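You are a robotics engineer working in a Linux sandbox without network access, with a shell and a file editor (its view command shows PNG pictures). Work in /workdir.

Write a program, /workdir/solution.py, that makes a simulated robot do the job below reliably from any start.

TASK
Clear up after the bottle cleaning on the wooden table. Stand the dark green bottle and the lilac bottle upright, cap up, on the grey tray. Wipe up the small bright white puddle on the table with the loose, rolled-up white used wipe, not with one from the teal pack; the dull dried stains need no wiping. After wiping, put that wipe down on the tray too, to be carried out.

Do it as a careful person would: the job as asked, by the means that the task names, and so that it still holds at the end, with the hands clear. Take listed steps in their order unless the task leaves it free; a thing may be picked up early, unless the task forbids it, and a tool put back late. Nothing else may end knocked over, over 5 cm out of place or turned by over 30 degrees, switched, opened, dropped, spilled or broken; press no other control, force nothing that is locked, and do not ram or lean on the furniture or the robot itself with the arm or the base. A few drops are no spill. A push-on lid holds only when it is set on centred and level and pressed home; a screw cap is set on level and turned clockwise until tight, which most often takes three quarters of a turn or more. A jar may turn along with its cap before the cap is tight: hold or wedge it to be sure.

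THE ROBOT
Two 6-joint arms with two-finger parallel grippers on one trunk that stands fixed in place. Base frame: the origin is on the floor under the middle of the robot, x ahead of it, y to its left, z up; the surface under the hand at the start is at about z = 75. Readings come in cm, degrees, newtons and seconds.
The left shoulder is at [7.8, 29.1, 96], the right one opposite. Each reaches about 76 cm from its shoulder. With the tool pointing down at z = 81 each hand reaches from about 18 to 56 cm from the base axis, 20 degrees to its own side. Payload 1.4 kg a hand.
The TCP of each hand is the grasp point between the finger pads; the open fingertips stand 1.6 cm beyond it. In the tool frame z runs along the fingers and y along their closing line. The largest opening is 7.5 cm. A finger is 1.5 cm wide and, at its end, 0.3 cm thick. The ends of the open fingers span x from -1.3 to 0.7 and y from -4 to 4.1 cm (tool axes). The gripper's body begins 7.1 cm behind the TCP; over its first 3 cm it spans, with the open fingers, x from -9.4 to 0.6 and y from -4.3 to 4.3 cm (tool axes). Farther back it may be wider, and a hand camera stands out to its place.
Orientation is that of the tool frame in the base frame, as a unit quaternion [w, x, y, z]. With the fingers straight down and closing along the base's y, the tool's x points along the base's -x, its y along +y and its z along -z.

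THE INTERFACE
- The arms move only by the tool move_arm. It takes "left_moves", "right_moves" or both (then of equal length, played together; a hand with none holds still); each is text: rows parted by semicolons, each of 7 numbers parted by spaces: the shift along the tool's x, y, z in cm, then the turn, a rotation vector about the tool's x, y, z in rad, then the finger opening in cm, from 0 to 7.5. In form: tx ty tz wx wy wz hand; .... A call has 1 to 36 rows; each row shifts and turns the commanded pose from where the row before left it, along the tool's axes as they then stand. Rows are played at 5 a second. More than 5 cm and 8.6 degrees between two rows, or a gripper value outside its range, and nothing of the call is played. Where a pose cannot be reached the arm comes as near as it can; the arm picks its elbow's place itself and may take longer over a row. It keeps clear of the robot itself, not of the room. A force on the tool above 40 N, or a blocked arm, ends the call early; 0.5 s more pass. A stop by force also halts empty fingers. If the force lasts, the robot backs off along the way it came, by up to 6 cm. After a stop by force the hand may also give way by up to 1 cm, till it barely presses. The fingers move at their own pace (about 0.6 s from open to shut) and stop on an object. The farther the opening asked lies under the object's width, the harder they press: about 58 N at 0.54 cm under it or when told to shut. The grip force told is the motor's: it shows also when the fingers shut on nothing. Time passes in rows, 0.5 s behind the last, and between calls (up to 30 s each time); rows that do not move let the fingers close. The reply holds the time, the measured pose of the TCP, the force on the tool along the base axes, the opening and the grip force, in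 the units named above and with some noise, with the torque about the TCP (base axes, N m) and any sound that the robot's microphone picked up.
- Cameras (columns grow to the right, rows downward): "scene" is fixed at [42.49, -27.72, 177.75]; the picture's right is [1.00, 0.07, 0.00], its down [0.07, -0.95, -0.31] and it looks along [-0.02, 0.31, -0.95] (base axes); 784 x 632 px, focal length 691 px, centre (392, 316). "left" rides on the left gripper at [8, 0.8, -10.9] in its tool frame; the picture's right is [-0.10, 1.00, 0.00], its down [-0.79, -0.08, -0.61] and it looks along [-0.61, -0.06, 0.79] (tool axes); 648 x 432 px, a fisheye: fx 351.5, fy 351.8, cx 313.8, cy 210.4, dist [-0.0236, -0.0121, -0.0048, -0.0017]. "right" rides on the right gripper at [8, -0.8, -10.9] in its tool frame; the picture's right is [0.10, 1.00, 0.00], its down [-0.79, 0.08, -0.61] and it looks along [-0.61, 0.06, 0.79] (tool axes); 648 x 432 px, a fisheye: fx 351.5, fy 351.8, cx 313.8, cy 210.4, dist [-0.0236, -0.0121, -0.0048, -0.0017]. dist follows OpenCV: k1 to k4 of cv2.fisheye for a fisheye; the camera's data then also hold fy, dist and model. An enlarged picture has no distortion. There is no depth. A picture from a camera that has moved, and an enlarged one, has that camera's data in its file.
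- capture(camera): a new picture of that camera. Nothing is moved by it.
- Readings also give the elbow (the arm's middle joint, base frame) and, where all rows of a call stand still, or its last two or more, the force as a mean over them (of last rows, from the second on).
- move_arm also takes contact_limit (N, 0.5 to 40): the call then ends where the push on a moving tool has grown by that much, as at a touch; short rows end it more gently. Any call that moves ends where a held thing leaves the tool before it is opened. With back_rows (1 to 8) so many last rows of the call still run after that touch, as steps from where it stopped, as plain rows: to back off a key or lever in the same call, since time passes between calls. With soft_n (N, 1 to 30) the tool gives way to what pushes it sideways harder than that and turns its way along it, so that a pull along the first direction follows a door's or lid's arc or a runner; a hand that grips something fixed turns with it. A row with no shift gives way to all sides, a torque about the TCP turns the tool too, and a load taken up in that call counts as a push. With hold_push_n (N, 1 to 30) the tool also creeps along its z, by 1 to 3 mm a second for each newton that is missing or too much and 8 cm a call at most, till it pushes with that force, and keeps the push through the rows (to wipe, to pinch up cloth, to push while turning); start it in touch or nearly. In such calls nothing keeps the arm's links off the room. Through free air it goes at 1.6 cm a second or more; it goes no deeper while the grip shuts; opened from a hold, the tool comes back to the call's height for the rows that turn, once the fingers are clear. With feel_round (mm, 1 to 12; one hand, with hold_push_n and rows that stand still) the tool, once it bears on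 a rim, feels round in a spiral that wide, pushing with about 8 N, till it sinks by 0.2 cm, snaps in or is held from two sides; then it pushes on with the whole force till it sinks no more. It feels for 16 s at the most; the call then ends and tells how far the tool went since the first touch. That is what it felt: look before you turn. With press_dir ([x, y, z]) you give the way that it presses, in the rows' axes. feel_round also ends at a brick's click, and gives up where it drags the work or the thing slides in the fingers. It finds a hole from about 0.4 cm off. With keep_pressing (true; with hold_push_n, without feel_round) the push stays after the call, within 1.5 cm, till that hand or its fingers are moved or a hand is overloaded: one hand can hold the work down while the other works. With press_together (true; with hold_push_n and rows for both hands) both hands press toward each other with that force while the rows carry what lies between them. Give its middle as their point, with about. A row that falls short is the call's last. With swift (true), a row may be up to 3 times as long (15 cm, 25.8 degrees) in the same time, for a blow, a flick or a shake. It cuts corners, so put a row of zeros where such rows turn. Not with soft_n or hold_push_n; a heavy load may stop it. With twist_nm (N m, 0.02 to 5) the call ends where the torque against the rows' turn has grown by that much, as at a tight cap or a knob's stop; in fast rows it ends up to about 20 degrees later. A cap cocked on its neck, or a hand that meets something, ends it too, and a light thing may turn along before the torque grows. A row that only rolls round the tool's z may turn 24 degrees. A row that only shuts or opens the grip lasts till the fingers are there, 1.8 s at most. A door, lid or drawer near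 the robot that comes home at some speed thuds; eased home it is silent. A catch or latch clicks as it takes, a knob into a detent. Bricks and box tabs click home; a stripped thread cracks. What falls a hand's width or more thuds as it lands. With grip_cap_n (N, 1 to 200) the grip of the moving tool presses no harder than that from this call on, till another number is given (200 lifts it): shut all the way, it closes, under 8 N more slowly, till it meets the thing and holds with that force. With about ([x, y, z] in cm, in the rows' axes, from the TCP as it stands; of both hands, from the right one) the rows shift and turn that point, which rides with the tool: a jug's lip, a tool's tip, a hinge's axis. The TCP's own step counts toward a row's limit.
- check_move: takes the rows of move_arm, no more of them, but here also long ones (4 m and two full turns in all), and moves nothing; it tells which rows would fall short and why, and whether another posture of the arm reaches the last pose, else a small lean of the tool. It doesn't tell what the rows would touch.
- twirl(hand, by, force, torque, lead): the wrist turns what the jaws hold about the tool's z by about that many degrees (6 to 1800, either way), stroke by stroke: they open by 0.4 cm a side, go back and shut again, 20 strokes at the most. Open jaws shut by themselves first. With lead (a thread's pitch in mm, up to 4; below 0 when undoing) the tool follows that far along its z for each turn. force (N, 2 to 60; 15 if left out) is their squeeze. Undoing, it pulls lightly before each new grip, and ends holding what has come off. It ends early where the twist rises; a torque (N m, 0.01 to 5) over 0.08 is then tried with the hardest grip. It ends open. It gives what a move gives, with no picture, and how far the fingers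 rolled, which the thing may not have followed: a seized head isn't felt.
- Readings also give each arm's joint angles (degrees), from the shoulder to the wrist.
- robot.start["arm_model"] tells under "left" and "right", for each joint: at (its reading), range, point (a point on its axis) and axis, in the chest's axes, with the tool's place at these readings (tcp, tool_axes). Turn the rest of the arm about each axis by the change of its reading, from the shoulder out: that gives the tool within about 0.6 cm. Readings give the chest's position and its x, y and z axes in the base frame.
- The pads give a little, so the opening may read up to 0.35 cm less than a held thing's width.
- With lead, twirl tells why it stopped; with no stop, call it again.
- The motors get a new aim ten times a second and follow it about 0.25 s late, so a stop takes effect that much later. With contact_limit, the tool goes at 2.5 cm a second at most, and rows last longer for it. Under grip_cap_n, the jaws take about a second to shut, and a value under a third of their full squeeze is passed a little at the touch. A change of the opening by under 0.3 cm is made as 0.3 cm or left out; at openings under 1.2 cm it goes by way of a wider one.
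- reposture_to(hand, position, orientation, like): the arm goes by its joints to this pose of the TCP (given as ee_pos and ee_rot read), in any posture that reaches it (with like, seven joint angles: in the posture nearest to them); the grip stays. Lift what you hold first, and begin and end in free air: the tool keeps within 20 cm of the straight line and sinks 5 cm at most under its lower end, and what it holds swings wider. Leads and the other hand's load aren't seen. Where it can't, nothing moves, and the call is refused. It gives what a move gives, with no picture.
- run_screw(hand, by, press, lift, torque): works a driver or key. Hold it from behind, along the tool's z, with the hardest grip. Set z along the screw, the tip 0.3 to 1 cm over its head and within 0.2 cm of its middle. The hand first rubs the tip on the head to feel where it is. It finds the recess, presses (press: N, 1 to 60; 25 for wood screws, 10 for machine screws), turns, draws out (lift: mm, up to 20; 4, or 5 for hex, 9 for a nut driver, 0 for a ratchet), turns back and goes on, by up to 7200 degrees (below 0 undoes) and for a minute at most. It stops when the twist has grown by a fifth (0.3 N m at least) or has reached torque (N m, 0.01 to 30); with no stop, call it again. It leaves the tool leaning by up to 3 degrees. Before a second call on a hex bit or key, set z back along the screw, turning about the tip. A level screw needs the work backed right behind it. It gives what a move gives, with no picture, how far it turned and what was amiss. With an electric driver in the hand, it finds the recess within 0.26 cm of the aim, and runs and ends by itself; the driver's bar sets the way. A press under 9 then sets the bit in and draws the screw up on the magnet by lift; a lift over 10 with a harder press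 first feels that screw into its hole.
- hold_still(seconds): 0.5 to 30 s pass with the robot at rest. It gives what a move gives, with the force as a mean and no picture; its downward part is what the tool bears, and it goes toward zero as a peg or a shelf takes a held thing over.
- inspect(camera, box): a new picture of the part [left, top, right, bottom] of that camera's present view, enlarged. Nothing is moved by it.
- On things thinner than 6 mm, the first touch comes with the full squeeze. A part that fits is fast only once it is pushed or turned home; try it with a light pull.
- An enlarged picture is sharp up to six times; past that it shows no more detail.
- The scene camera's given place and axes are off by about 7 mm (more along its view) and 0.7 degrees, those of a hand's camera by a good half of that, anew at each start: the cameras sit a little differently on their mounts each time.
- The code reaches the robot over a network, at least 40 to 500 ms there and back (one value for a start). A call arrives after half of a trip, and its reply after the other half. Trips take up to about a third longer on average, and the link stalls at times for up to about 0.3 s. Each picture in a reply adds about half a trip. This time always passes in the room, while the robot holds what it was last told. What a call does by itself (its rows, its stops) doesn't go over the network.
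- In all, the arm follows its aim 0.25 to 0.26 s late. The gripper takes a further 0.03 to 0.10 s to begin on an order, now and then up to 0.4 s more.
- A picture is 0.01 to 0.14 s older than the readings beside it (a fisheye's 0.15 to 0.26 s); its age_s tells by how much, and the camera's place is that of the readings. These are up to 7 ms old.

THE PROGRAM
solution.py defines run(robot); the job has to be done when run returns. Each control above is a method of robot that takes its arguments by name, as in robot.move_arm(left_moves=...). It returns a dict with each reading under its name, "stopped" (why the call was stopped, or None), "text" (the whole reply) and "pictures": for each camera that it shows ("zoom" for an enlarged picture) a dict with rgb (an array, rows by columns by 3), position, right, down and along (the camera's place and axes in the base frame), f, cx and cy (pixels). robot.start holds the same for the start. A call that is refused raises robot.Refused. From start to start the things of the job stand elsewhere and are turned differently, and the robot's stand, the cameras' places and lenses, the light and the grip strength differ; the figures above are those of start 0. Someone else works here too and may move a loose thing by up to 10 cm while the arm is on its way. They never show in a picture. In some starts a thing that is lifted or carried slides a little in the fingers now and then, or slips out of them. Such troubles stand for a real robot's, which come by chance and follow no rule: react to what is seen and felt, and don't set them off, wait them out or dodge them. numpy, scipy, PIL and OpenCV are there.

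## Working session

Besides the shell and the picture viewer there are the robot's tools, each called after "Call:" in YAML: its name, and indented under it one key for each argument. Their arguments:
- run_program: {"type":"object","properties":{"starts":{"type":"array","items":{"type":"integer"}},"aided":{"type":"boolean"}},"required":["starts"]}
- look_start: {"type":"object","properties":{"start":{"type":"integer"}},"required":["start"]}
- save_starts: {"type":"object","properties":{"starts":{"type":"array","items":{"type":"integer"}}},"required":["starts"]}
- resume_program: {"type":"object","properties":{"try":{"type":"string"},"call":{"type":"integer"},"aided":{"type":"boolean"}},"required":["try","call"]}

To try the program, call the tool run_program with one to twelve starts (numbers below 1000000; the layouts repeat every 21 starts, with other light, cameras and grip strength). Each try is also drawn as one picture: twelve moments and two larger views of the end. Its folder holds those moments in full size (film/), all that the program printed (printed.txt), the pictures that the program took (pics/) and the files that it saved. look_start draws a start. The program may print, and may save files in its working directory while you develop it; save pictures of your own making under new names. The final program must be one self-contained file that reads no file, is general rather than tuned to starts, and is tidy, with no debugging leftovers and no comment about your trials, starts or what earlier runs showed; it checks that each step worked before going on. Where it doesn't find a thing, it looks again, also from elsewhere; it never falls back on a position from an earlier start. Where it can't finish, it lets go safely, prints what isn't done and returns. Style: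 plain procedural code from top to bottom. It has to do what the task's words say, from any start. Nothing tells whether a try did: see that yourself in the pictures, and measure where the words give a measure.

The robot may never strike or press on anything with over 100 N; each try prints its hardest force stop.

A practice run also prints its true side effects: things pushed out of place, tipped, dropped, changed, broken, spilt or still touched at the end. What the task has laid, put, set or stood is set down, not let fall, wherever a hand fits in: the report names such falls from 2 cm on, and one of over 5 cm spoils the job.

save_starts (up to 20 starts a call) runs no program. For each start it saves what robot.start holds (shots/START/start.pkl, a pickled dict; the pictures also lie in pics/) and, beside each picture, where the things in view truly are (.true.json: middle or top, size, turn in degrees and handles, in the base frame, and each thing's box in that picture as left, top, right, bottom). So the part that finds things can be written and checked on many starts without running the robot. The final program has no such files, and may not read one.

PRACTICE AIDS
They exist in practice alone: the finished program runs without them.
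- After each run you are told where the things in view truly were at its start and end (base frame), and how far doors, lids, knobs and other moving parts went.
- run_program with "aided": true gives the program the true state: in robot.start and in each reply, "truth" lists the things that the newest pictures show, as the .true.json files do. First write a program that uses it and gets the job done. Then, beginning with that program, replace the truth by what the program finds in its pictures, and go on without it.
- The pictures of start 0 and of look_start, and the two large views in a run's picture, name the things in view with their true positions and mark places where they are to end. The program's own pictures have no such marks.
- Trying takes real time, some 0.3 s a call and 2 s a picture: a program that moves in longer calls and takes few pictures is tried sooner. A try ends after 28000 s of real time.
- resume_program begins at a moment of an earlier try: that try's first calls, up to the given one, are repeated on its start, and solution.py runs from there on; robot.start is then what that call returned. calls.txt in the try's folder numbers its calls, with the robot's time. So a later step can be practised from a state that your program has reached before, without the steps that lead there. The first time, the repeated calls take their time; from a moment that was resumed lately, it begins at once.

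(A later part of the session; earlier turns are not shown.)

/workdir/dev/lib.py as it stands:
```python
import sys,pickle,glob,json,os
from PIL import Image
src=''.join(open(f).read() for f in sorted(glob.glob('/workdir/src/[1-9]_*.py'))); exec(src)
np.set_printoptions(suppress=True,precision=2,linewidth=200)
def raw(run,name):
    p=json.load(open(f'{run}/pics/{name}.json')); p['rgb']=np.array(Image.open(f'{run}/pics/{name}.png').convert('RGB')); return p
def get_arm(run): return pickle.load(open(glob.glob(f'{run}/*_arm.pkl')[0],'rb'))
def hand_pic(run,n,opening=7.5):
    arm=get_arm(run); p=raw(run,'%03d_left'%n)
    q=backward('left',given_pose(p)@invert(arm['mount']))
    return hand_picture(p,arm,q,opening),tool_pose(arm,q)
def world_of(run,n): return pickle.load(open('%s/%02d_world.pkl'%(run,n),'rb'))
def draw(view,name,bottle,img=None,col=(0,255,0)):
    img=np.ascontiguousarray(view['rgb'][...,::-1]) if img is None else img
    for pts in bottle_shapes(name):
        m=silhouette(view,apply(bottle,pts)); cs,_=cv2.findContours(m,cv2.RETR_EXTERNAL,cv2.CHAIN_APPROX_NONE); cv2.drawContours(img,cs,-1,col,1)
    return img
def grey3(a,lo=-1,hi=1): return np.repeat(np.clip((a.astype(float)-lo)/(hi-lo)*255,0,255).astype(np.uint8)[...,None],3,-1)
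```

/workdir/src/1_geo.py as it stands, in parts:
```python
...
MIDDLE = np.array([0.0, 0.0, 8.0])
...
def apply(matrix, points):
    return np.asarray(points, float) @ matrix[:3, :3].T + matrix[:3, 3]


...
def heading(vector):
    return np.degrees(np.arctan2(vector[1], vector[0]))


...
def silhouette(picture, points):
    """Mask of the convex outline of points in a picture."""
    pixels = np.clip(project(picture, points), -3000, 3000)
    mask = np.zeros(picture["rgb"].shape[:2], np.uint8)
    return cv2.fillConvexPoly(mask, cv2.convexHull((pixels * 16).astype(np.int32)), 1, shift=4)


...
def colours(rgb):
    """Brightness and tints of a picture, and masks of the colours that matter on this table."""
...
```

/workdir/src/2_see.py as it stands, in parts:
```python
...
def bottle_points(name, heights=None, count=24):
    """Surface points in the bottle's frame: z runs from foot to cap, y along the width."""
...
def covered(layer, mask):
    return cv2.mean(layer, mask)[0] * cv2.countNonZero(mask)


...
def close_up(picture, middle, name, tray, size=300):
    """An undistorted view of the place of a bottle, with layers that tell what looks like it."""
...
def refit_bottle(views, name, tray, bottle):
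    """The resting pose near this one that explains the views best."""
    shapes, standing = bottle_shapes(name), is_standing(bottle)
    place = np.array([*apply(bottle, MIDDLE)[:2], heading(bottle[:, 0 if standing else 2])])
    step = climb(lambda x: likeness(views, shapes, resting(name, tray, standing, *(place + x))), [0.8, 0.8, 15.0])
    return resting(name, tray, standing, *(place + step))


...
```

Call:
run_program:
  starts: [7,12,13,14,15,16,17,18,19,20,22,23]
  aided: true

```text
start 7: the program ran to its end; ended at 197 s after 133 calls; force stops 0; side effects: none; picture: runs/015_start7/film.png
truly, at the start (base frame, cm): dark green bottle middle [57.3, 14.1, 77.0], turned 166.0 degrees; tray top [44.6, -16.0, 75.4], turned -8.0 degrees; lilac bottle middle [42.4, 31.9, 82.3], turned -7.0 degrees; used wet wipe middle [32.0, 20.2, 75.9], its own corners [[27.1, 21.9, 76.6], [28.8, 20.8, 76.5], [29.5, 22.0, 75.1], [27.2, 23.1, 75.4]], 11% lying open; lilac bottle's flip lid middle [42.4, 31.9, 89.9], turned to -0.0 degrees (shut 0.0, open 150.0); bottle tray middle [44.6, -16.0, 76.1], turned -8.0 degrees; dark green bottle's flip lid middle [59.4, 22.1, 77.0], turned to -0.0 degrees (shut 0.0, open 150.0); dark red bottle's flip lid middle [68.6, 37.5, 91.2], turned to -0.0 degrees (shut 0.0, open 150.0); dark red bottle middle [68.6, 37.5, 83.0], turned -14.0 degrees
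truly, at the end (base frame, cm): dark green bottle middle [47.4, -19.9, 83.4], turned 61.0 degrees; tray top [44.6, -16.0, 75.4], turned -8.0 degrees; lilac bottle middle [32.5, -20.1, 82.7], turned -174.0 degrees; used wet wipe middle [32.0, 20.2, 75.9], its own corners [[27.1, 21.9, 76.6], [28.8, 20.8, 76.5], [29.5, 22.0, 75.1], [27.2, 23.1, 75.4]], 11% lying open; lilac bottle's flip lid middle [32.5, -20.1, 90.3], turned to -0.0 degrees (shut 0.0, open 150.0); dark green bottle's flip lid middle [47.4, -19.9, 91.6], turned to -0.0 degrees (shut 0.0, open 150.0); bottle tray middle [44.6, -16.0, 76.1], turned -8.0 degrees; small trash bin middle [53.0, -50.0, 83.1], turned -60.0 degrees
truly, parts that move: lilac bottle's flip lid turns from 0 (shut) to 150 (open) degrees: -0 at the start, -0 to -0 on the way, -0 at the end; dark green bottle's flip lid turns from 0 (shut) to 150 (open) degrees: -0 at the start, -0 to -0 on the way, -0 at the end; dark red bottle's flip lid turns from 0 (shut) to 150 (open) degrees: -0 at the start, -0 to -0 on the way, -0 at the end; white bottle's flip lid turns from 0 (shut) to 150 (open) degrees: -0 at the start, -0 to -0 on the way, -0 at the end

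start 12: the program ran to its end; ended at 195 s after 136 calls; force stops 0; side effects: none; picture: runs/015_start12/film.png
truly, at the start (base frame, cm): dark green bottle middle [57.3, 14.1, 77.0], turned 166.0 degrees; tray top [44.4, -18.5, 75.4], turned 178.0 degrees; lilac bottle middle [43.9, 37.7, 82.3], turned -114.0 degrees; used wet wipe middle [32.0, 20.2, 75.9], its own corners [[27.1, 21.9, 76.6], [28.8, 20.8, 76.5], [29.5, 22.0, 75.1], [27.2, 23.1, 75.4]], 11% lying open; lilac bottle's flip lid middle [43.9, 37.7, 89.9], turned to -0.0 degrees (shut 0.0, open 150.0); bottle tray middle [44.4, -18.5, 76.1], turned 178.0 degrees; dark green bottle's flip lid middle [59.4, 22.1, 77.0], turned to -0.0 degrees (shut 0.0, open 150.0); dark red bottle's flip lid middle [68.6, 37.5, 91.2], turned to -0.0 degrees (shut 0.0, open 150.0); dark red bottle middle [68.6, 37.5, 83.0], turned -14.0 degrees
truly, at the end (base frame, cm): dark green bottle middle [50.2, -21.7, 83.4], turned 60.0 degrees; tray top [44.4, -18.5, 75.4], turned 178.0 degrees; lilac bottle middle [36.0, -23.7, 82.7], turned -151.0 degrees; used wet wipe middle [32.0, 20.2, 75.9], its own corners [[27.1, 21.9, 76.6], [28.8, 20.8, 76.5], [29.5, 22.0, 75.1], [27.2, 23.1, 75.4]], 11% lying open; lilac bottle's flip lid middle [36.0, -23.7, 90.3], turned to -0.0 degrees (shut 0.0, open 150.0); dark green bottle's flip lid middle [50.2, -21.7, 91.6], turned to -0.0 degrees (shut 0.0, open 150.0); bottle tray middle [44.4, -18.5, 76.1], turned 178.0 degrees; small trash bin middle [53.0, -50.0, 83.1], turned -60.0 degrees
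truly, parts that move: lilac bottle's flip lid turns from 0 (shut) to 150 (open) degrees: -0 at the start, -0 to -0 on the way, -0 at the end; dark green bottle's flip lid turns from 0 (shut) to 150 (open) degrees: -0 at the start, -0 to -0 on the way, -0 at the end; dark red bottle's flip lid turns from 0 (shut) to 150 (open) degrees: -0 at the start, -0 to -0 on the way, -0 at the end; white bottle's flip lid turns from 0 (shut) to 150 (open) degrees: -0 at the start, -0 to -0 on the way, -0 at the end; beige bottle's flip lid turns from 0 (shut) to 150 (open) degrees: -0 at the start, -0 to -0 on the way, -0 at the end

start 13: the program ran to its end; ended at 176 s after 131 calls; force stops 0; side effects: none; picture: runs/015_start13/film.png
truly, at the start (base frame, cm): dark green bottle middle [57.3, 14.1, 77.0], turned 166.0 degrees; tray top [46.8, -13.8, 75.4], turned 4.0 degrees; lilac bottle middle [52.4, 36.4, 82.3], turned -136.0 degrees; used wet wipe middle [32.0, 20.2, 75.9], its own corners [[27.1, 21.9, 76.6], [28.8, 20.8, 76.5], [29.5, 22.0, 75.1], [27.2, 23.1, 75.4]], 11% lying open; bottle tray middle [46.8, -13.8, 76.1], turned 4.0 degrees; lilac bottle's flip lid middle [52.4, 36.4, 89.9], turned to -0.0 degrees (shut 0.0, open 150.0); dark green bottle's flip lid middle [59.4, 22.1, 77.0], turned to -0.0 degrees (shut 0.0, open 150.0)
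truly, at the end (base frame, cm): dark green bottle middle [53.3, -13.8, 83.4], turned 78.0 degrees; tray top [46.8, -13.8, 75.4], turned 4.0 degrees; lilac bottle middle [39.5, -20.6, 82.7], turned -150.0 degrees; dark green bottle's flip lid middle [53.4, -13.8, 91.6], turned to -0.0 degrees (shut 0.0, open 150.0); lilac bottle's flip lid middle [39.5, -20.6, 90.3], turned to -0.0 degrees (shut 0.0, open 150.0); bottle tray middle [46.8, -13.8, 76.1], turned 4.0 degrees; dark red bottle's flip lid middle [68.6, 37.5, 91.2], turned to -0.0 degrees (shut 0.0, open 150.0); small trash bin middle [53.0, -50.0, 83.1], turned -60.0 degrees; dark red bottle middle [68.6, 37.5, 83.0], turned -14.0 degrees
truly, parts that move: lilac bottle's flip lid turns from 0 (shut) to 150 (open) degrees: -0 at the start, -0 to -0 on the way, -0 at the end; dark green bottle's flip lid turns from 0 (shut) to 150 (open) degrees: -0 at the start, -0 to -0 on the way, -0 at the end; dark red bottle's flip lid turns from 0 (shut) to 150 (open) degrees: -0 at the start, -0 to -0 on the way, -0 at the end; white bottle's flip lid turns from 0 (shut) to 150 (open) degrees: -0 at the start, -0 to -0 on the way, -0 at the end

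start 14: the program ran to its end; ended at 174 s after 123 calls; force stops 0; side effects: none; picture: runs/015_start14/film.png
truly, at the start (base frame, cm): dark green bottle middle [57.3, 24.1, 77.0], turned 166.0 degrees; tray top [42.4, -6.2, 75.4], turned -10.0 degrees; lilac bottle middle [42.8, 33.6, 82.3], turned -51.0 degrees; used wet wipe middle [32.0, 30.2, 75.9], its own corners [[27.1, 31.9, 76.6], [28.8, 30.8, 76.5], [29.5, 32.0, 75.1], [27.2, 33.1, 75.4]], 11% lying open; lilac bottle's flip lid middle [42.8, 33.6, 89.9], turned to -0.0 degrees (shut 0.0, open 150.0); bottle tray middle [42.4, -6.2, 76.1], turned -10.0 degrees; dark green bottle's flip lid middle [59.4, 32.1, 77.0], turned to -0.0 degrees (shut 0.0, open 150.0)
truly, at the end (base frame, cm): dark green bottle middle [38.9, -10.9, 83.4], turned 39.0 degrees; tray top [42.4, -6.2, 75.4], turned -10.0 degrees; lilac bottle middle [49.5, -2.1, 82.7], turned -129.0 degrees; used wet wipe middle [32.0, 30.2, 75.9], its own corners [[27.1, 31.9, 76.6], [28.8, 30.8, 76.5], [29.5, 32.0, 75.1], [27.2, 33.1, 75.4]], 11% lying open; dark green bottle's flip lid middle [38.9, -10.9, 91.6], turned to -0.0 degrees (shut 0.0, open 150.0); lilac bottle's flip lid middle [49.4, -2.1, 90.3], turned to -0.0 degrees (shut 0.0, open 150.0); bottle tray middle [42.4, -6.2, 76.1], turned -10.0 degrees; small trash bin middle [53.0, -40.0, 83.1], turned -60.0 degrees
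truly, parts that move: lilac bottle's flip lid turns from 0 (shut) to 150 (open) degrees: -0 at the start, -0 to -0 on the way, -0 at the end; dark green bottle's flip lid turns from 0 (shut) to 150 (open) degrees: -0 at the start, -0 to -0 on the way, -0 at the end; dark red bottle's flip lid turns from 0 (shut) to 150 (open) degrees: -0 at the start, -0 to -0 on the way, -0 at the end; white bottle's flip lid turns from 0 (shut) to 150 (open) degrees: -0 at the start, -0 to -0 on the way, -0 at the end

start 15: the program ran to its end; ended at 204 s after 128 calls; force stops 0; side effects: none; picture: runs/015_start15/film.png
truly, at the start (base frame, cm): dark green bottle middle [57.3, 19.1, 77.0], turned 166.0 degrees; tray top [40.2, -12.5, 75.4], turned 4.0 degrees; lilac bottle middle [50.3, 42.8, 82.3], turned -146.0 degrees; used wet wipe middle [32.0, 25.2, 75.9], its own corners [[27.1, 26.9, 76.6], [28.8, 25.8, 76.5], [29.5, 27.0, 75.1], [27.2, 28.1, 75.4]], 11% lying open; bottle tray middle [40.2, -12.5, 76.1], turned 4.0 degrees; lilac bottle's flip lid middle [50.3, 42.8, 89.9], turned to -0.0 degrees (shut 0.0, open 150.0); dark green bottle's flip lid middle [59.4, 27.1, 77.0], turned to -0.0 degrees (shut 0.0, open 150.0); dark red bottle's flip lid middle [68.6, 42.5, 91.2], turned to -0.0 degrees (shut 0.0, open 150.0); dark red bottle middle [68.6, 42.5, 83.0], turned -14.0 degrees
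truly, at the end (base frame, cm): dark green bottle middle [52.2, -17.8, 83.4], turned 60.0 degrees; tray top [40.2, -12.5, 75.4], turned 4.0 degrees; lilac bottle middle [45.6, -6.4, 82.7], turned -154.0 degrees; used wet wipe middle [32.0, 25.2, 75.9], its own corners [[27.1, 26.9, 76.6], [28.8, 25.8, 76.5], [29.5, 27.0, 75.1], [27.2, 28.1, 75.4]], 11% lying open; lilac bottle's flip lid middle [45.5, -6.4, 90.3], turned to -0.0 degrees (shut 0.0, open 150.0); dark green bottle's flip lid middle [52.2, -17.8, 91.6], turned to -0.0 degrees (shut 0.0, open 150.0); bottle tray middle [40.2, -12.5, 76.1], turned 4.0 degrees; small trash bin middle [53.0, -45.0, 83.1], turned -60.0 degrees
truly, parts that move: lilac bottle's flip lid turns from 0 (shut) to 150 (open) degrees: -0 at the start, -0 to -0 on the way, -0 at the end; dark green bottle's flip lid turns from 0 (shut) to 150 (open) degrees: -0 at the start, -0 to -0 on the way, -0 at the end; dark red bottle's flip lid turns from 0 (shut) to 150 (open) degrees: -0 at the start, -0 to -0 on the way, -0 at the end; white bottle's flip lid turns from 0 (shut) to 150 (open) degrees: -0 at the start, -0 to -0 on the way, -0 at the end; beige bottle's flip lid turns from 0 (shut) to 150 (open) degrees: -0 at the start, -0 to -0 on the way, -0 at the end

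start 16: the program ran to its end; ended at 243 s after 129 calls; force stops 0; side effects: none; picture: runs/015_start16/film.png
truly, at the start (base frame, cm): dark green bottle middle [44.7, 36.4, 77.0], turned -150.0 degrees; tray top [56.6, 0.0, 75.4], turned 45.0 degrees; lilac bottle middle [37.9, 29.5, 82.3], turned 132.0 degrees; used wet wipe middle [22.5, 22.7, 75.9], its own corners [[17.8, 20.5, 76.6], [19.8, 21.0, 76.5], [19.5, 22.3, 75.1], [17.1, 21.5, 75.4]], 11% lying open; lilac bottle's flip lid middle [37.9, 29.6, 89.9], turned to -0.0 degrees (shut 0.0, open 150.0); dark green bottle's flip lid middle [40.5, 43.5, 77.0], turned to -0.0 degrees (shut 0.0, open 150.0); dark red bottle's flip lid middle [36.2, 60.8, 91.2], turned to -0.0 degrees (shut 0.0, open 150.0); dark red bottle middle [36.1, 60.9, 83.0], turned 31.0 degrees; bottle tray middle [56.6, 0.0, 76.1], turned 45.0 degrees; white bottle's flip lid middle [36.8, 76.1, 87.7], turned to -0.0 degrees (shut 0.0, open 150.0); white bottle middle [36.8, 76.1, 81.2], turned 39.0 degrees
truly, at the end (base frame, cm): dark green bottle middle [61.3, -4.4, 83.4], turned 70.0 degrees; tray top [56.6, 0.0, 75.4], turned 45.0 degrees; lilac bottle middle [57.8, 7.4, 82.7], turned 64.0 degrees; used wet wipe middle [22.5, 22.7, 75.9], its own corners [[17.8, 20.5, 76.6], [19.8, 21.0, 76.5], [19.5, 22.3, 75.1], [17.1, 21.5, 75.4]], 11% lying open; lilac bottle's flip lid middle [57.9, 7.4, 90.3], turned to -0.0 degrees (shut 0.0, open 150.0); dark green bottle's flip lid middle [61.3, -4.4, 91.6], turned to -0.0 degrees (shut 0.0, open 150.0); bottle tray middle [56.6, 0.0, 76.1], turned 45.0 degrees
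truly, parts that move: lilac bottle's flip lid turns from 0 (shut) to 150 (open) degrees: -0 at the start, -0 to -0 on the way, -0 at the end; dark green bottle's flip lid turns from 0 (shut) to 150 (open) degrees: -0 at the start, -0 to -0 on the way, -0 at the end; dark red bottle's flip lid turns from 0 (shut) to 150 (open) degrees: -0 at the start, -0 to -0 on the way, -0 at the end; white bottle's flip lid turns from 0 (shut) to 150 (open) degrees: -0 at the start, -0 to -0 on the way, -0 at the end

start 17: the program ran to its end; ended at 228 s after 137 calls; force stops 0; side effects: none; picture: runs/015_start17/film.png
truly, at the start (base frame, cm): dark green bottle middle [57.3, 19.1, 77.0], turned 166.0 degrees; tray top [42.7, -10.8, 75.4], turned 173.0 degrees; lilac bottle middle [55.4, 37.9, 82.3], turned 53.0 degrees; used wet wipe middle [32.0, 25.2, 75.9], its own corners [[27.1, 26.9, 76.6], [28.8, 25.8, 76.5], [29.5, 27.0, 75.1], [27.2, 28.1, 75.4]], 11% lying open; bottle tray middle [42.7, -10.8, 76.1], turned 173.0 degrees; lilac bottle's flip lid middle [55.4, 37.9, 89.9], turned to -0.0 degrees (shut 0.0, open 150.0); dark green bottle's flip lid middle [59.4, 27.1, 77.0], turned to -0.0 degrees (shut 0.0, open 150.0); dark red bottle's flip lid middle [68.6, 42.5, 91.2], turned to -0.0 degrees (shut 0.0, open 150.0)
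truly, at the end (base frame, cm): dark green bottle middle [36.5, -15.4, 83.4], turned 31.0 degrees; tray top [42.7, -10.8, 75.4], turned 173.0 degrees; lilac bottle middle [49.3, -5.9, 82.7], turned 45.0 degrees; used wet wipe middle [32.0, 25.2, 75.9], its own corners [[27.1, 26.9, 76.6], [28.8, 25.8, 76.5], [29.5, 27.0, 75.1], [27.2, 28.1, 75.4]], 11% lying open; dark green bottle's flip lid middle [36.5, -15.4, 91.6], turned to -0.0 degrees (shut 0.0, open 150.0); lilac bottle's flip lid middle [49.3, -6.0, 90.3], turned to -0.0 degrees (shut 0.0, open 150.0); bottle tray middle [42.7, -10.8, 76.1], turned 173.0 degrees; small trash bin middle [53.0, -45.0, 83.1], turned -60.0 degrees
truly, parts that move: lilac bottle's flip lid turns from 0 (shut) to 150 (open) degrees: -0 at the start, -0 to -0 on the way, -0 at the end; dark green bottle's flip lid turns from 0 (shut) to 150 (open) degrees: -0 at the start, -0 to -0 on the way, -0 at the end; dark red bottle's flip lid turns from 0 (shut) to 150 (open) degrees: -0 at the start, -0 to -0 on the way, -0 at the end; white bottle's flip lid turns from 0 (shut) to 150 (open) degrees: -0 at the start, -0 to -0 on the way, -0 at the end
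Trouble: the lilac bottle is no longer where it was

start 18: the program ran to its end; ended at 198 s after 139 calls; force stops 0; side effects: none; picture: runs/015_start18/film.png
truly, at the start (base frame, cm): dark green bottle middle [57.3, 19.1, 77.0], turned 166.0 degrees; tray top [41.4, -12.5, 75.4], turned -7.0 degrees; lilac bottle middle [52.0, 35.1, 82.3], turned 35.0 degrees; used wet wipe middle [32.0, 25.2, 75.9], its own corners [[27.1, 26.9, 76.6], [28.8, 25.8, 76.5], [29.5, 27.0, 75.1], [27.2, 28.1, 75.4]], 11% lying open; bottle tray middle [41.4, -12.5, 76.1], turned -7.0 degrees; lilac bottle's flip lid middle [52.0, 35.1, 89.9], turned to -0.0 degrees (shut 0.0, open 150.0); dark green bottle's flip lid middle [59.4, 27.1, 77.0], turned to -0.0 degrees (shut 0.0, open 150.0)
truly, at the end (base frame, cm): dark green bottle middle [31.2, -18.5, 83.4], turned -26.0 degrees; tray top [41.4, -12.5, 75.4], turned -7.0 degrees; lilac bottle middle [48.5, -8.3, 82.7], turned 41.0 degrees; used wet wipe middle [32.0, 25.2, 75.9], its own corners [[27.1, 26.9, 76.6], [28.8, 25.8, 76.5], [29.5, 27.0, 75.1], [27.2, 28.1, 75.4]], 11% lying open; dark green bottle's flip lid middle [31.2, -18.6, 91.6], turned to -0.0 degrees (shut 0.0, open 150.0); lilac bottle's flip lid middle [48.5, -8.4, 90.3], turned to -0.0 degrees (shut 0.0, open 150.0); bottle tray middle [41.4, -12.5, 76.1], turned -7.0 degrees; small trash bin middle [53.0, -45.0, 83.1], turned -60.0 degrees
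truly, parts that move: lilac bottle's flip lid turns from 0 (shut) to 150 (open) degrees: -0 at the start, -0 to -0 on the way, -0 at the end; dark green bottle's flip lid turns from 0 (shut) to 150 (open) degrees: -0 at the start, -0 to -0 on the way, -0 at the end; dark red bottle's flip lid turns from 0 (shut) to 150 (open) degrees: -0 at the start, -0 to -0 on the way, -0 at the end; white bottle's flip lid turns from 0 (shut) to 150 (open) degrees: -0 at the start, -0 to -0 on the way, -0 at the end
Trouble: the lilac bottle is no longer where it was

start 19: the program ran to its end; ended at 191 s after 134 calls; force stops 0; side effects: none; picture: runs/015_start19/film.png
truly, at the start (base frame, cm): dark green bottle middle [57.3, 24.1, 77.0], turned 166.0 degrees; tray top [42.4, -9.2, 75.4], turned -177.0 degrees; lilac bottle middle [46.3, 47.3, 82.3], turned -60.0 degrees; used wet wipe middle [32.0, 30.2, 75.9], its own corners [[27.1, 31.9, 76.6], [28.8, 30.8, 76.5], [29.5, 32.0, 75.1], [27.2, 33.1, 75.4]], 11% lying open; bottle tray middle [42.4, -9.2, 76.1], turned -177.0 degrees; lilac bottle's flip lid middle [46.3, 47.3, 89.9], turned to -0.0 degrees (shut 0.0, open 150.0); dark green bottle's flip lid middle [59.4, 32.1, 77.0], turned to -0.0 degrees (shut 0.0, open 150.0)
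truly, at the end (base frame, cm): dark green bottle middle [54.8, -15.1, 83.4], turned 60.0 degrees; tray top [42.4, -9.2, 75.4], turned -177.0 degrees; lilac bottle middle [50.8, -3.0, 82.7], turned -130.0 degrees; used wet wipe middle [32.0, 30.2, 75.9], its own corners [[27.1, 31.9, 76.6], [28.8, 30.8, 76.5], [29.5, 32.0, 75.1], [27.2, 33.1, 75.4]], 11% lying open; lilac bottle's flip lid middle [50.7, -3.0, 90.3], turned to -0.0 degrees (shut 0.0, open 150.0); dark green bottle's flip lid middle [54.9, -15.2, 91.6], turned to -0.0 degrees (shut 0.0, open 150.0); bottle tray middle [42.4, -9.2, 76.1], turned -177.0 degrees; small trash bin middle [53.0, -40.0, 83.1], turned -60.0 degrees
truly, parts that move: lilac bottle's flip lid turns from 0 (shut) to 150 (open) degrees: -0 at the start, -0 to -0 on the way, -0 at the end; dark green bottle's flip lid turns from 0 (shut) to 150 (open) degrees: -0 at the start, -0 to -0 on the way, -0 at the end; dark red bottle's flip lid turns from 0 (shut) to 150 (open) degrees: -0 at the start, -0 to -0 on the way, -0 at the end; white bottle's flip lid turns from 0 (shut) to 150 (open) degrees: -0 at the start, -0 to -0 on the way, -0 at the end; beige bottle's flip lid turns from 0 (shut) to 150 (open) degrees: -0 at the start, -0 to -0 on the way, -0 at the end

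start 20: the program ran to its end; ended at 213 s after 147 calls; force stops 0; side effects: none; picture: runs/015_start20/film.png
truly, at the start (base frame, cm): dark green bottle middle [57.3, 14.1, 77.0], turned 166.0 degrees; tray top [47.4, -19.3, 75.4], turned -5.0 degrees; lilac bottle middle [50.3, 32.8, 82.3], turned 167.0 degrees; used wet wipe middle [32.0, 20.2, 75.9], its own corners [[27.1, 21.9, 76.6], [28.8, 20.8, 76.5], [29.5, 22.0, 75.1], [27.2, 23.1, 75.4]], 11% lying open; lilac bottle's flip lid middle [50.3, 32.8, 89.9], turned to -0.0 degrees (shut 0.0, open 150.0); bottle tray middle [47.4, -19.3, 76.1], turned -5.0 degrees; dark green bottle's flip lid middle [59.4, 22.1, 77.0], turned to -0.0 degrees (shut 0.0, open 150.0)
truly, at the end (base frame, cm): dark green bottle middle [36.2, -27.0, 83.4], turned 20.0 degrees; tray top [47.4, -19.3, 75.4], turned -5.0 degrees; lilac bottle middle [48.6, -17.4, 82.7], turned 46.0 degrees; used wet wipe middle [32.0, 20.2, 75.9], its own corners [[27.1, 21.9, 76.6], [28.8, 20.8, 76.5], [29.5, 22.0, 75.1], [27.2, 23.1, 75.4]], 11% lying open; dark green bottle's flip lid middle [36.2, -27.0, 91.6], turned to -0.0 degrees (shut 0.0, open 150.0); lilac bottle's flip lid middle [48.6, -17.4, 90.3], turned to -0.0 degrees (shut 0.0, open 150.0); bottle tray middle [47.4, -19.3, 76.1], turned -5.0 degrees; small trash bin middle [53.0, -50.0, 83.1], turned -60.0 degrees
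truly, parts that move: lilac bottle's flip lid turns from 0 (shut) to 150 (open) degrees: -0 at the start, -0 to -0 on the way, -0 at the end; dark green bottle's flip lid turns from 0 (shut) to 150 (open) degrees: -0 at the start, -0 to -0 on the way, -0 at the end; dark red bottle's flip lid turns from 0 (shut) to 150 (open) degrees: -0 at the start, -0 to -0 on the way, -0 at the end; white bottle's flip lid turns from 0 (shut) to 150 (open) degrees: -0 at the start, -0 to -0 on the way, -0 at the end
Trouble: the hand has met something

start 22: the program ran to its end; ended at 199 s after 128 calls; force stops 0; side effects: none; picture: runs/015_start22/film.png
truly, at the start (base frame, cm): dark green bottle middle [57.3, 19.1, 77.0], turned 166.0 degrees; tray top [42.3, -8.3, 75.4], turned 177.0 degrees; lilac bottle middle [41.8, 27.7, 82.3], turned 165.0 degrees; used wet wipe middle [32.0, 25.2, 75.9], its own corners [[27.1, 26.9, 76.6], [28.8, 25.8, 76.5], [29.5, 27.0, 75.1], [27.2, 28.1, 75.4]], 11% lying open; lilac bottle's flip lid middle [41.8, 27.7, 89.9], turned to -0.0 degrees (shut 0.0, open 150.0); bottle tray middle [42.3, -8.3, 76.1], turned 177.0 degrees; dark green bottle's flip lid middle [59.4, 27.1, 77.0], turned to -0.0 degrees (shut 0.0, open 150.0); dark red bottle's flip lid middle [68.6, 42.5, 91.2], turned to -0.0 degrees (shut 0.0, open 150.0); dark red bottle middle [68.6, 42.5, 83.0], turned -14.0 degrees
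truly, at the end (base frame, cm): dark green bottle middle [54.1, -15.2, 83.4], turned 60.0 degrees; tray top [42.3, -8.3, 75.4], turned 177.0 degrees; lilac bottle middle [45.5, -2.7, 82.7], turned 43.0 degrees; used wet wipe middle [32.0, 25.2, 75.9], its own corners [[27.1, 26.9, 76.6], [28.8, 25.8, 76.5], [29.5, 27.0, 75.1], [27.2, 28.1, 75.4]], 11% lying open; lilac bottle's flip lid middle [45.5, -2.7, 90.3], turned to -0.0 degrees (shut 0.0, open 150.0); dark green bottle's flip lid middle [54.1, -15.2, 91.6], turned to -0.0 degrees (shut 0.0, open 150.0); bottle tray middle [42.3, -8.3, 76.1], turned 177.0 degrees; small trash bin middle [53.0, -45.0, 83.1], turned -60.0 degrees
truly, parts that move: lilac bottle's flip lid turns from 0 (shut) to 150 (open) degrees: -0 at the start, -0 to -0 on the way, -0 at the end; dark green bottle's flip lid turns from 0 (shut) to 150 (open) degrees: -0 at the start, -0 to -0 on the way, -0 at the end; dark red bottle's flip lid turns from 0 (shut) to 150 (open) degrees: -0 at the start, -0 to -0 on the way, -0 at the end; white bottle's flip lid turns from 0 (shut) to 150 (open) degrees: -0 at the start, -0 to -0 on the way, -0 at the end; beige bottle's flip lid turns from 0 (shut) to 150 (open) degrees: -0 at the start, -0 to -0 on the way, -0 at the end

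start 23: the program ran to its end; ended at 208 s after 124 calls; force stops 0; side effects: none; picture: runs/015_start23/film.png
truly, at the start (base frame, cm): dark green bottle middle [57.3, 14.1, 77.0], turned 166.0 degrees; tray top [40.0, -20.0, 75.4], turned 0.0 degrees; lilac bottle middle [45.5, 31.6, 82.3], turned 177.0 degrees; used wet wipe middle [32.0, 20.2, 75.9], its own corners [[27.1, 21.9, 76.6], [28.8, 20.8, 76.5], [29.5, 22.0, 75.1], [27.2, 23.1, 75.4]], 11% lying open; lilac bottle's flip lid middle [45.5, 31.6, 89.9], turned to -0.0 degrees (shut 0.0, open 150.0); bottle tray middle [40.0, -20.0, 76.1], turned 0.0 degrees; dark green bottle's flip lid middle [59.4, 22.1, 77.0], turned to -0.0 degrees (shut 0.0, open 150.0)
truly, at the end (base frame, cm): dark green bottle middle [29.1, -26.2, 83.4], turned -1.0 degrees; tray top [40.0, -20.0, 75.4], turned 0.0 degrees; lilac bottle middle [42.9, -14.6, 82.7], turned 42.0 degrees; used wet wipe middle [32.0, 20.2, 75.9], its own corners [[27.1, 21.9, 76.6], [28.8, 20.8, 76.5], [29.5, 22.0, 75.1], [27.2, 23.1, 75.4]], 11% lying open; dark green bottle's flip lid middle [29.1, -26.2, 91.6], turned to -0.0 degrees (shut 0.0, open 150.0); lilac bottle's flip lid middle [42.9, -14.6, 90.3], turned to -0.0 degrees (shut 0.0, open 150.0); bottle tray middle [40.0, -20.0, 76.1], turned 0.0 degrees; small trash bin middle [53.0, -50.0, 83.1], turned -60.0 degrees
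truly, parts that move: lilac bottle's flip lid turns from 0 (shut) to 150 (open) degrees: -0 at the start, -0 to -0 on the way, -0 at the end; dark green bottle's flip lid turns from 0 (shut) to 150 (open) degrees: -0 at the start, -0 to -0 on the way, -0 at the end; dark red bottle's flip lid turns from 0 (shut) to 150 (open) degrees: -0 at the start, -0 to -0 on the way, -0 at the end; white bottle's flip lid turns from 0 (shut) to 150 (open) degrees: -0 at the start, -0 to -0 on the way, -0 at the end
```

```bash
cd /workdir; for s in 17 18; do grep 'TRUE\|!!\|find_bottle lilac\|plan_bottle' runs/015_start$s/log.txt | head -7| cut -c1-150; done; grep -B14 -A3 -m1 '!! ' runs/015_start20/log.txt | cut -c1-130; ls runs/015_start1[78]/pics/ | grep 'png' | grep '^03[0-9]\|^04[0-9]' | tr '\n' ' '; grep -h HELD runs/015*/log.txt runs/014*/log.txt | awk '{print}' | sed 's/mid.*tilt/tilt/; s/true (\[.*\],/true/' | awk -F'[][]' '{split($2,a," "); m=0; for(i=1;i<=3;i++) m+=a[i]^2; r=0; for(i=4;i<=6;i++) r+=a[i]^2; if (m>0.7||r>25) print}'
```

```text
  = find_bottle lilac P[55.25 38.09 75.  ] z[0. 0. 1.] y[-0.62 -0.78  0.  ] (0.3s)
 TRUE [('dark gree', [57.3, 19.1, 77.0], 90), ('lilac bot', [55.4, 37.9, 82.3], 0), ('used wet ', [32.0, 25.2, 75.9], None)]
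 = plan_bottle_grasp green None (0.0s)
 = plan_bottle_grasp lilac P[0. 0. 8.] z[-0.91  0.   -0.42] y[-0. -1.  0.] (0.2s)
  !! pick_bottle the lilac bottle is no longer where it was
  = find_bottle lilac P[55.25 38.09 75.  ] z[0. 0. 1.] y[-0.61 -0.79  0.  ] (0.3s)
 TRUE [('dark gree', [57.3, 19.1, 77.0], 90), ('lilac bot', [55.4, 37.9, 82.3], 0), ('used wet ', [32.0, 25.2, 75.9], None)]
  = find_bottle lilac P[51.   34.65 75.  ] z[0. 0. 1.] y[-0.79 -0.61  0.  ] (0.3s)
 TRUE [('dark gree', [57.3, 19.1, 77.0], 90), ('lilac bot', [52.0, 35.1, 82.3], 0), ('used wet ', [32.0, 25.2, 75.9], None)]
 = plan_bottle_grasp green None (0.0s)
 = plan_bottle_grasp lilac P[0. 0. 8.] z[-0.91  0.   -0.42] y[-0. -1.  0.] (0.2s)
  !! pick_bottle the lilac bottle is no longer where it was
  = find_bottle lilac P[ 9.8  10.25 76.85] z[ 0.04 -1.    0.  ] y[1.   0.04 0.  ] (0.5s)
 TRUE [('dark gree', [57.3, 19.1, 77.0], 90), ('lilac bot', [52.0, 35.1, 82.3], 0), ('used wet ', [32.0, 25.2, 75.9], None)]
   #75 t109 n20 [53.75 18.11 88.27] F [-13.4  -0.2  -1.3] w 7.5 
  #76 t110 n1 [53.52 18.26 88.19] F [ 3.5 -0.3  1.5] w 7.5 
  #77 t111 n1 [53.18 18.54 87.52] F [ 4.9 -0.4  0.4] w 7.5 
  #78 t112 n1 [53.23 18.5  87.61] F [ 0.4 -0.4  0.9] w 7.5 
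  #80 capture {'camera': 'left'}
  > creep
   #81 t114 n2 [54.04 18.4  86.51] F [-7.8 -0.1 -0.8] w 7.5 
   #82 t115 n1 [54.34 18.26 86.39] F [3.7 1.1 1.1] w 7.5 
   #83 t117 n3 [55.05 18.31 83.85] F [ 4.3  0.8 -0.3] w 7.5 stopped in row 3 (left hand): the force on the tool changed by as much
   #84 t118 n1 [54.88 18.12 84.01] F [-8.5  1.2 -0.8] w 7.5 
   #85 t119 n1 [55.28 18.1  84.45] F [13.5  1.6 -1. ] w 7.5 
   #86 t120 n2 [55.53 17.99 84.31] F [ 5.2  0.4 -1.2] w 7.5 stopped in row 2 (left hand): the force on the tool changed by as much
   #87 t122 n2 [55.82 18.07 84.5 ] F [-3.4 -0.6 -0.2] w 7.5 stopped in row 2 (left hand): the force on the tool changed by as much
   #88 t123 n2 [55.72 17.98 83.64] F [ 5.5  0.8 -0.2] w 7.5 stopped in row 2 (left hand): the force on the tool changed by as much
   !! creep the hand has met something
  !! pick_bottle the hand has met something
 > let_go
  #89 t126 n12 [55.89 21.76 93.41] F [ 4.3 -0.7  1. ] w 7.5 
030_left.png 033_scene.png 038_left.png 044_scene.png 049_left.png 031_scene.png 036_left.png 040_scene.png 045_left.png   HELD green change [ 0.89 -1.2   0.02 -9.52 -6.1  -0.15] tilt 10.4 true 9)
  HELD green change [ 0.33 -0.84  0.07 -6.9  -2.64 -0.06] tilt 7.1 true 4)
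  HELD green change [ 0.56  0.85 -0.3   2.22 -1.65 -0.01] tilt 3.0 true 4)
  HELD lilac change [-0.21 -0.02 -2.2  -0.1  -0.1   0.  ] tilt 0.5 true 1)
  HELD green change [ 0.72 -0.62  0.05 -4.33 -5.33 -0.07] tilt 6.7 true 7)
  HELD lilac change [ 0.21 -0.3  -2.2  -2.7  -0.72 -0.  ] tilt 2.6 true 2)
  HELD green change [ 0.68 -0.12  0.02 -0.85 -5.68 -0.09] tilt 5.6 true 4)
  HELD lilac change [ 0.36 -0.66 -2.86 -2.44 -1.41  0.  ] tilt 3.1 true 3)
```

```bash
cd /workdir && grep 'TRUE\|!!\|find_bottle\|plan_bottle\|> pick' runs/015_start18/log.txt | sed -n 5,22p| cut -c1-130; cat > dev/t14.py <<'EOF'
exec(open('/workdir/dev/lib.py').read())
rows=[]
for run,n in (('runs/015_start17',38),('runs/015_start18',36)):
    W=world_of(run,2); p,T=hand_pic(run,n); b=W['bottles']['lilac']
    v=close_up(p,apply(b,MIDDLE),'lilac',W['tray']); s=refit_bottle([v],'lilac',W['tray'],b)
    print(b[:3,3],s[:3,3],heading(b[:,0]),heading(s[:,0]))
    inside=silhouette(v,apply(s,bottle_points('lilac'))); print(cv2.countNonZero(inside),covered(v['clear'],inside),covered(v['paint'],inside),covered(v['like'],inside),v['paint'].sum())
    img=draw(v,'lilac',s,draw(v,'lilac',b,col=(0,0,255)))
    rows.append(np.hstack([cv2.resize(p['rgb'][...,::-1],(450,300)),img,grey3(v['like']),grey3(v['paint'],0,1)]))
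W=world_of('runs/015_start18',3); p=W['scene']; m=colours(p['rgb'])
rows.append(np.hstack([cv2.resize(draw(p,'lilac',W['bottles']['lilac']),(450,363)),cv2.resize(grey3(m['lilac'],0,1),(450,363)),cv2.resize(grey3(m['green'],0,1),(450,363))]))
cv2.imwrite('dev/t.png',np.vstack(rows))
EOF
python3 dev/t14.py
```

```text
 = plan_bottle_grasp lilac P[0. 0. 8.] z[-0.91  0.   -0.42] y[-0. -1.  0.] (0.2s)
 > pick_bottle lilac
  !! pick_bottle the lilac bottle is no longer where it was
  = find_bottle green P[54.38 11.31 76.99] z[0.24 0.97 0.  ] y[-0.97  0.24  0.  ] (0.6s)
  = find_bottle lilac P[ 9.8  10.25 76.85] z[ 0.04 -1.    0.  ] y[1.   0.04 0.  ] (0.5s)
 TRUE [('dark gree', [57.3, 19.1, 77.0], 90), ('lilac bot', [52.0, 35.1, 82.3], 0), ('used wet ', [32.0, 25.2, 75.9], None)]
 = plan_bottle_grasp green None (0.0s)
 = plan_bottle_grasp lilac None (0.1s)
 = plan_bottle_grasp green None (0.0s)
 = plan_bottle_grasp lilac None (0.1s)
 = plan_bottle_grasp green None (0.3s)
 = plan_bottle_grasp lilac None (0.0s)
 = plan_bottle_grasp green P[0. 0. 9.] z[ 0.9  -0.09 -0.42] y[-0.1  -0.99  0.  ] (0.6s)
 > pick_bottle green
  = find_bottle green None (0.3s)
  = find_bottle green P[ 30.3  -19.12  75.4 ] z[0. 0. 1.] y[-0.77  0.63  0.  ] (0.5s)
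  = find_bottle lilac P[51.01 34.7  75.  ] z[0. 0. 1.] y[-0.8 -0.6  0. ] (0.6s)
 TRUE [('dark gree', [31.2, -18.5, 83.4], 0), ('lilac bot', [52.0, 35.1, 82.3], 0), ('used wet ', [32.0, 25.2, 75.9], None)]
[55.25 38.09 75.  ] [55.19 38.27 75.  ] 141.66669308662108 151.59501266310355
10236 9787.0 886.0 3810.9999499320984 886.0
[51.   34.65 75.  ] [50.93 35.22 75.  ] 127.93719058163676 132.06666529490232
10655 10259.0 641.0 3790.1999459266663 641.0
```

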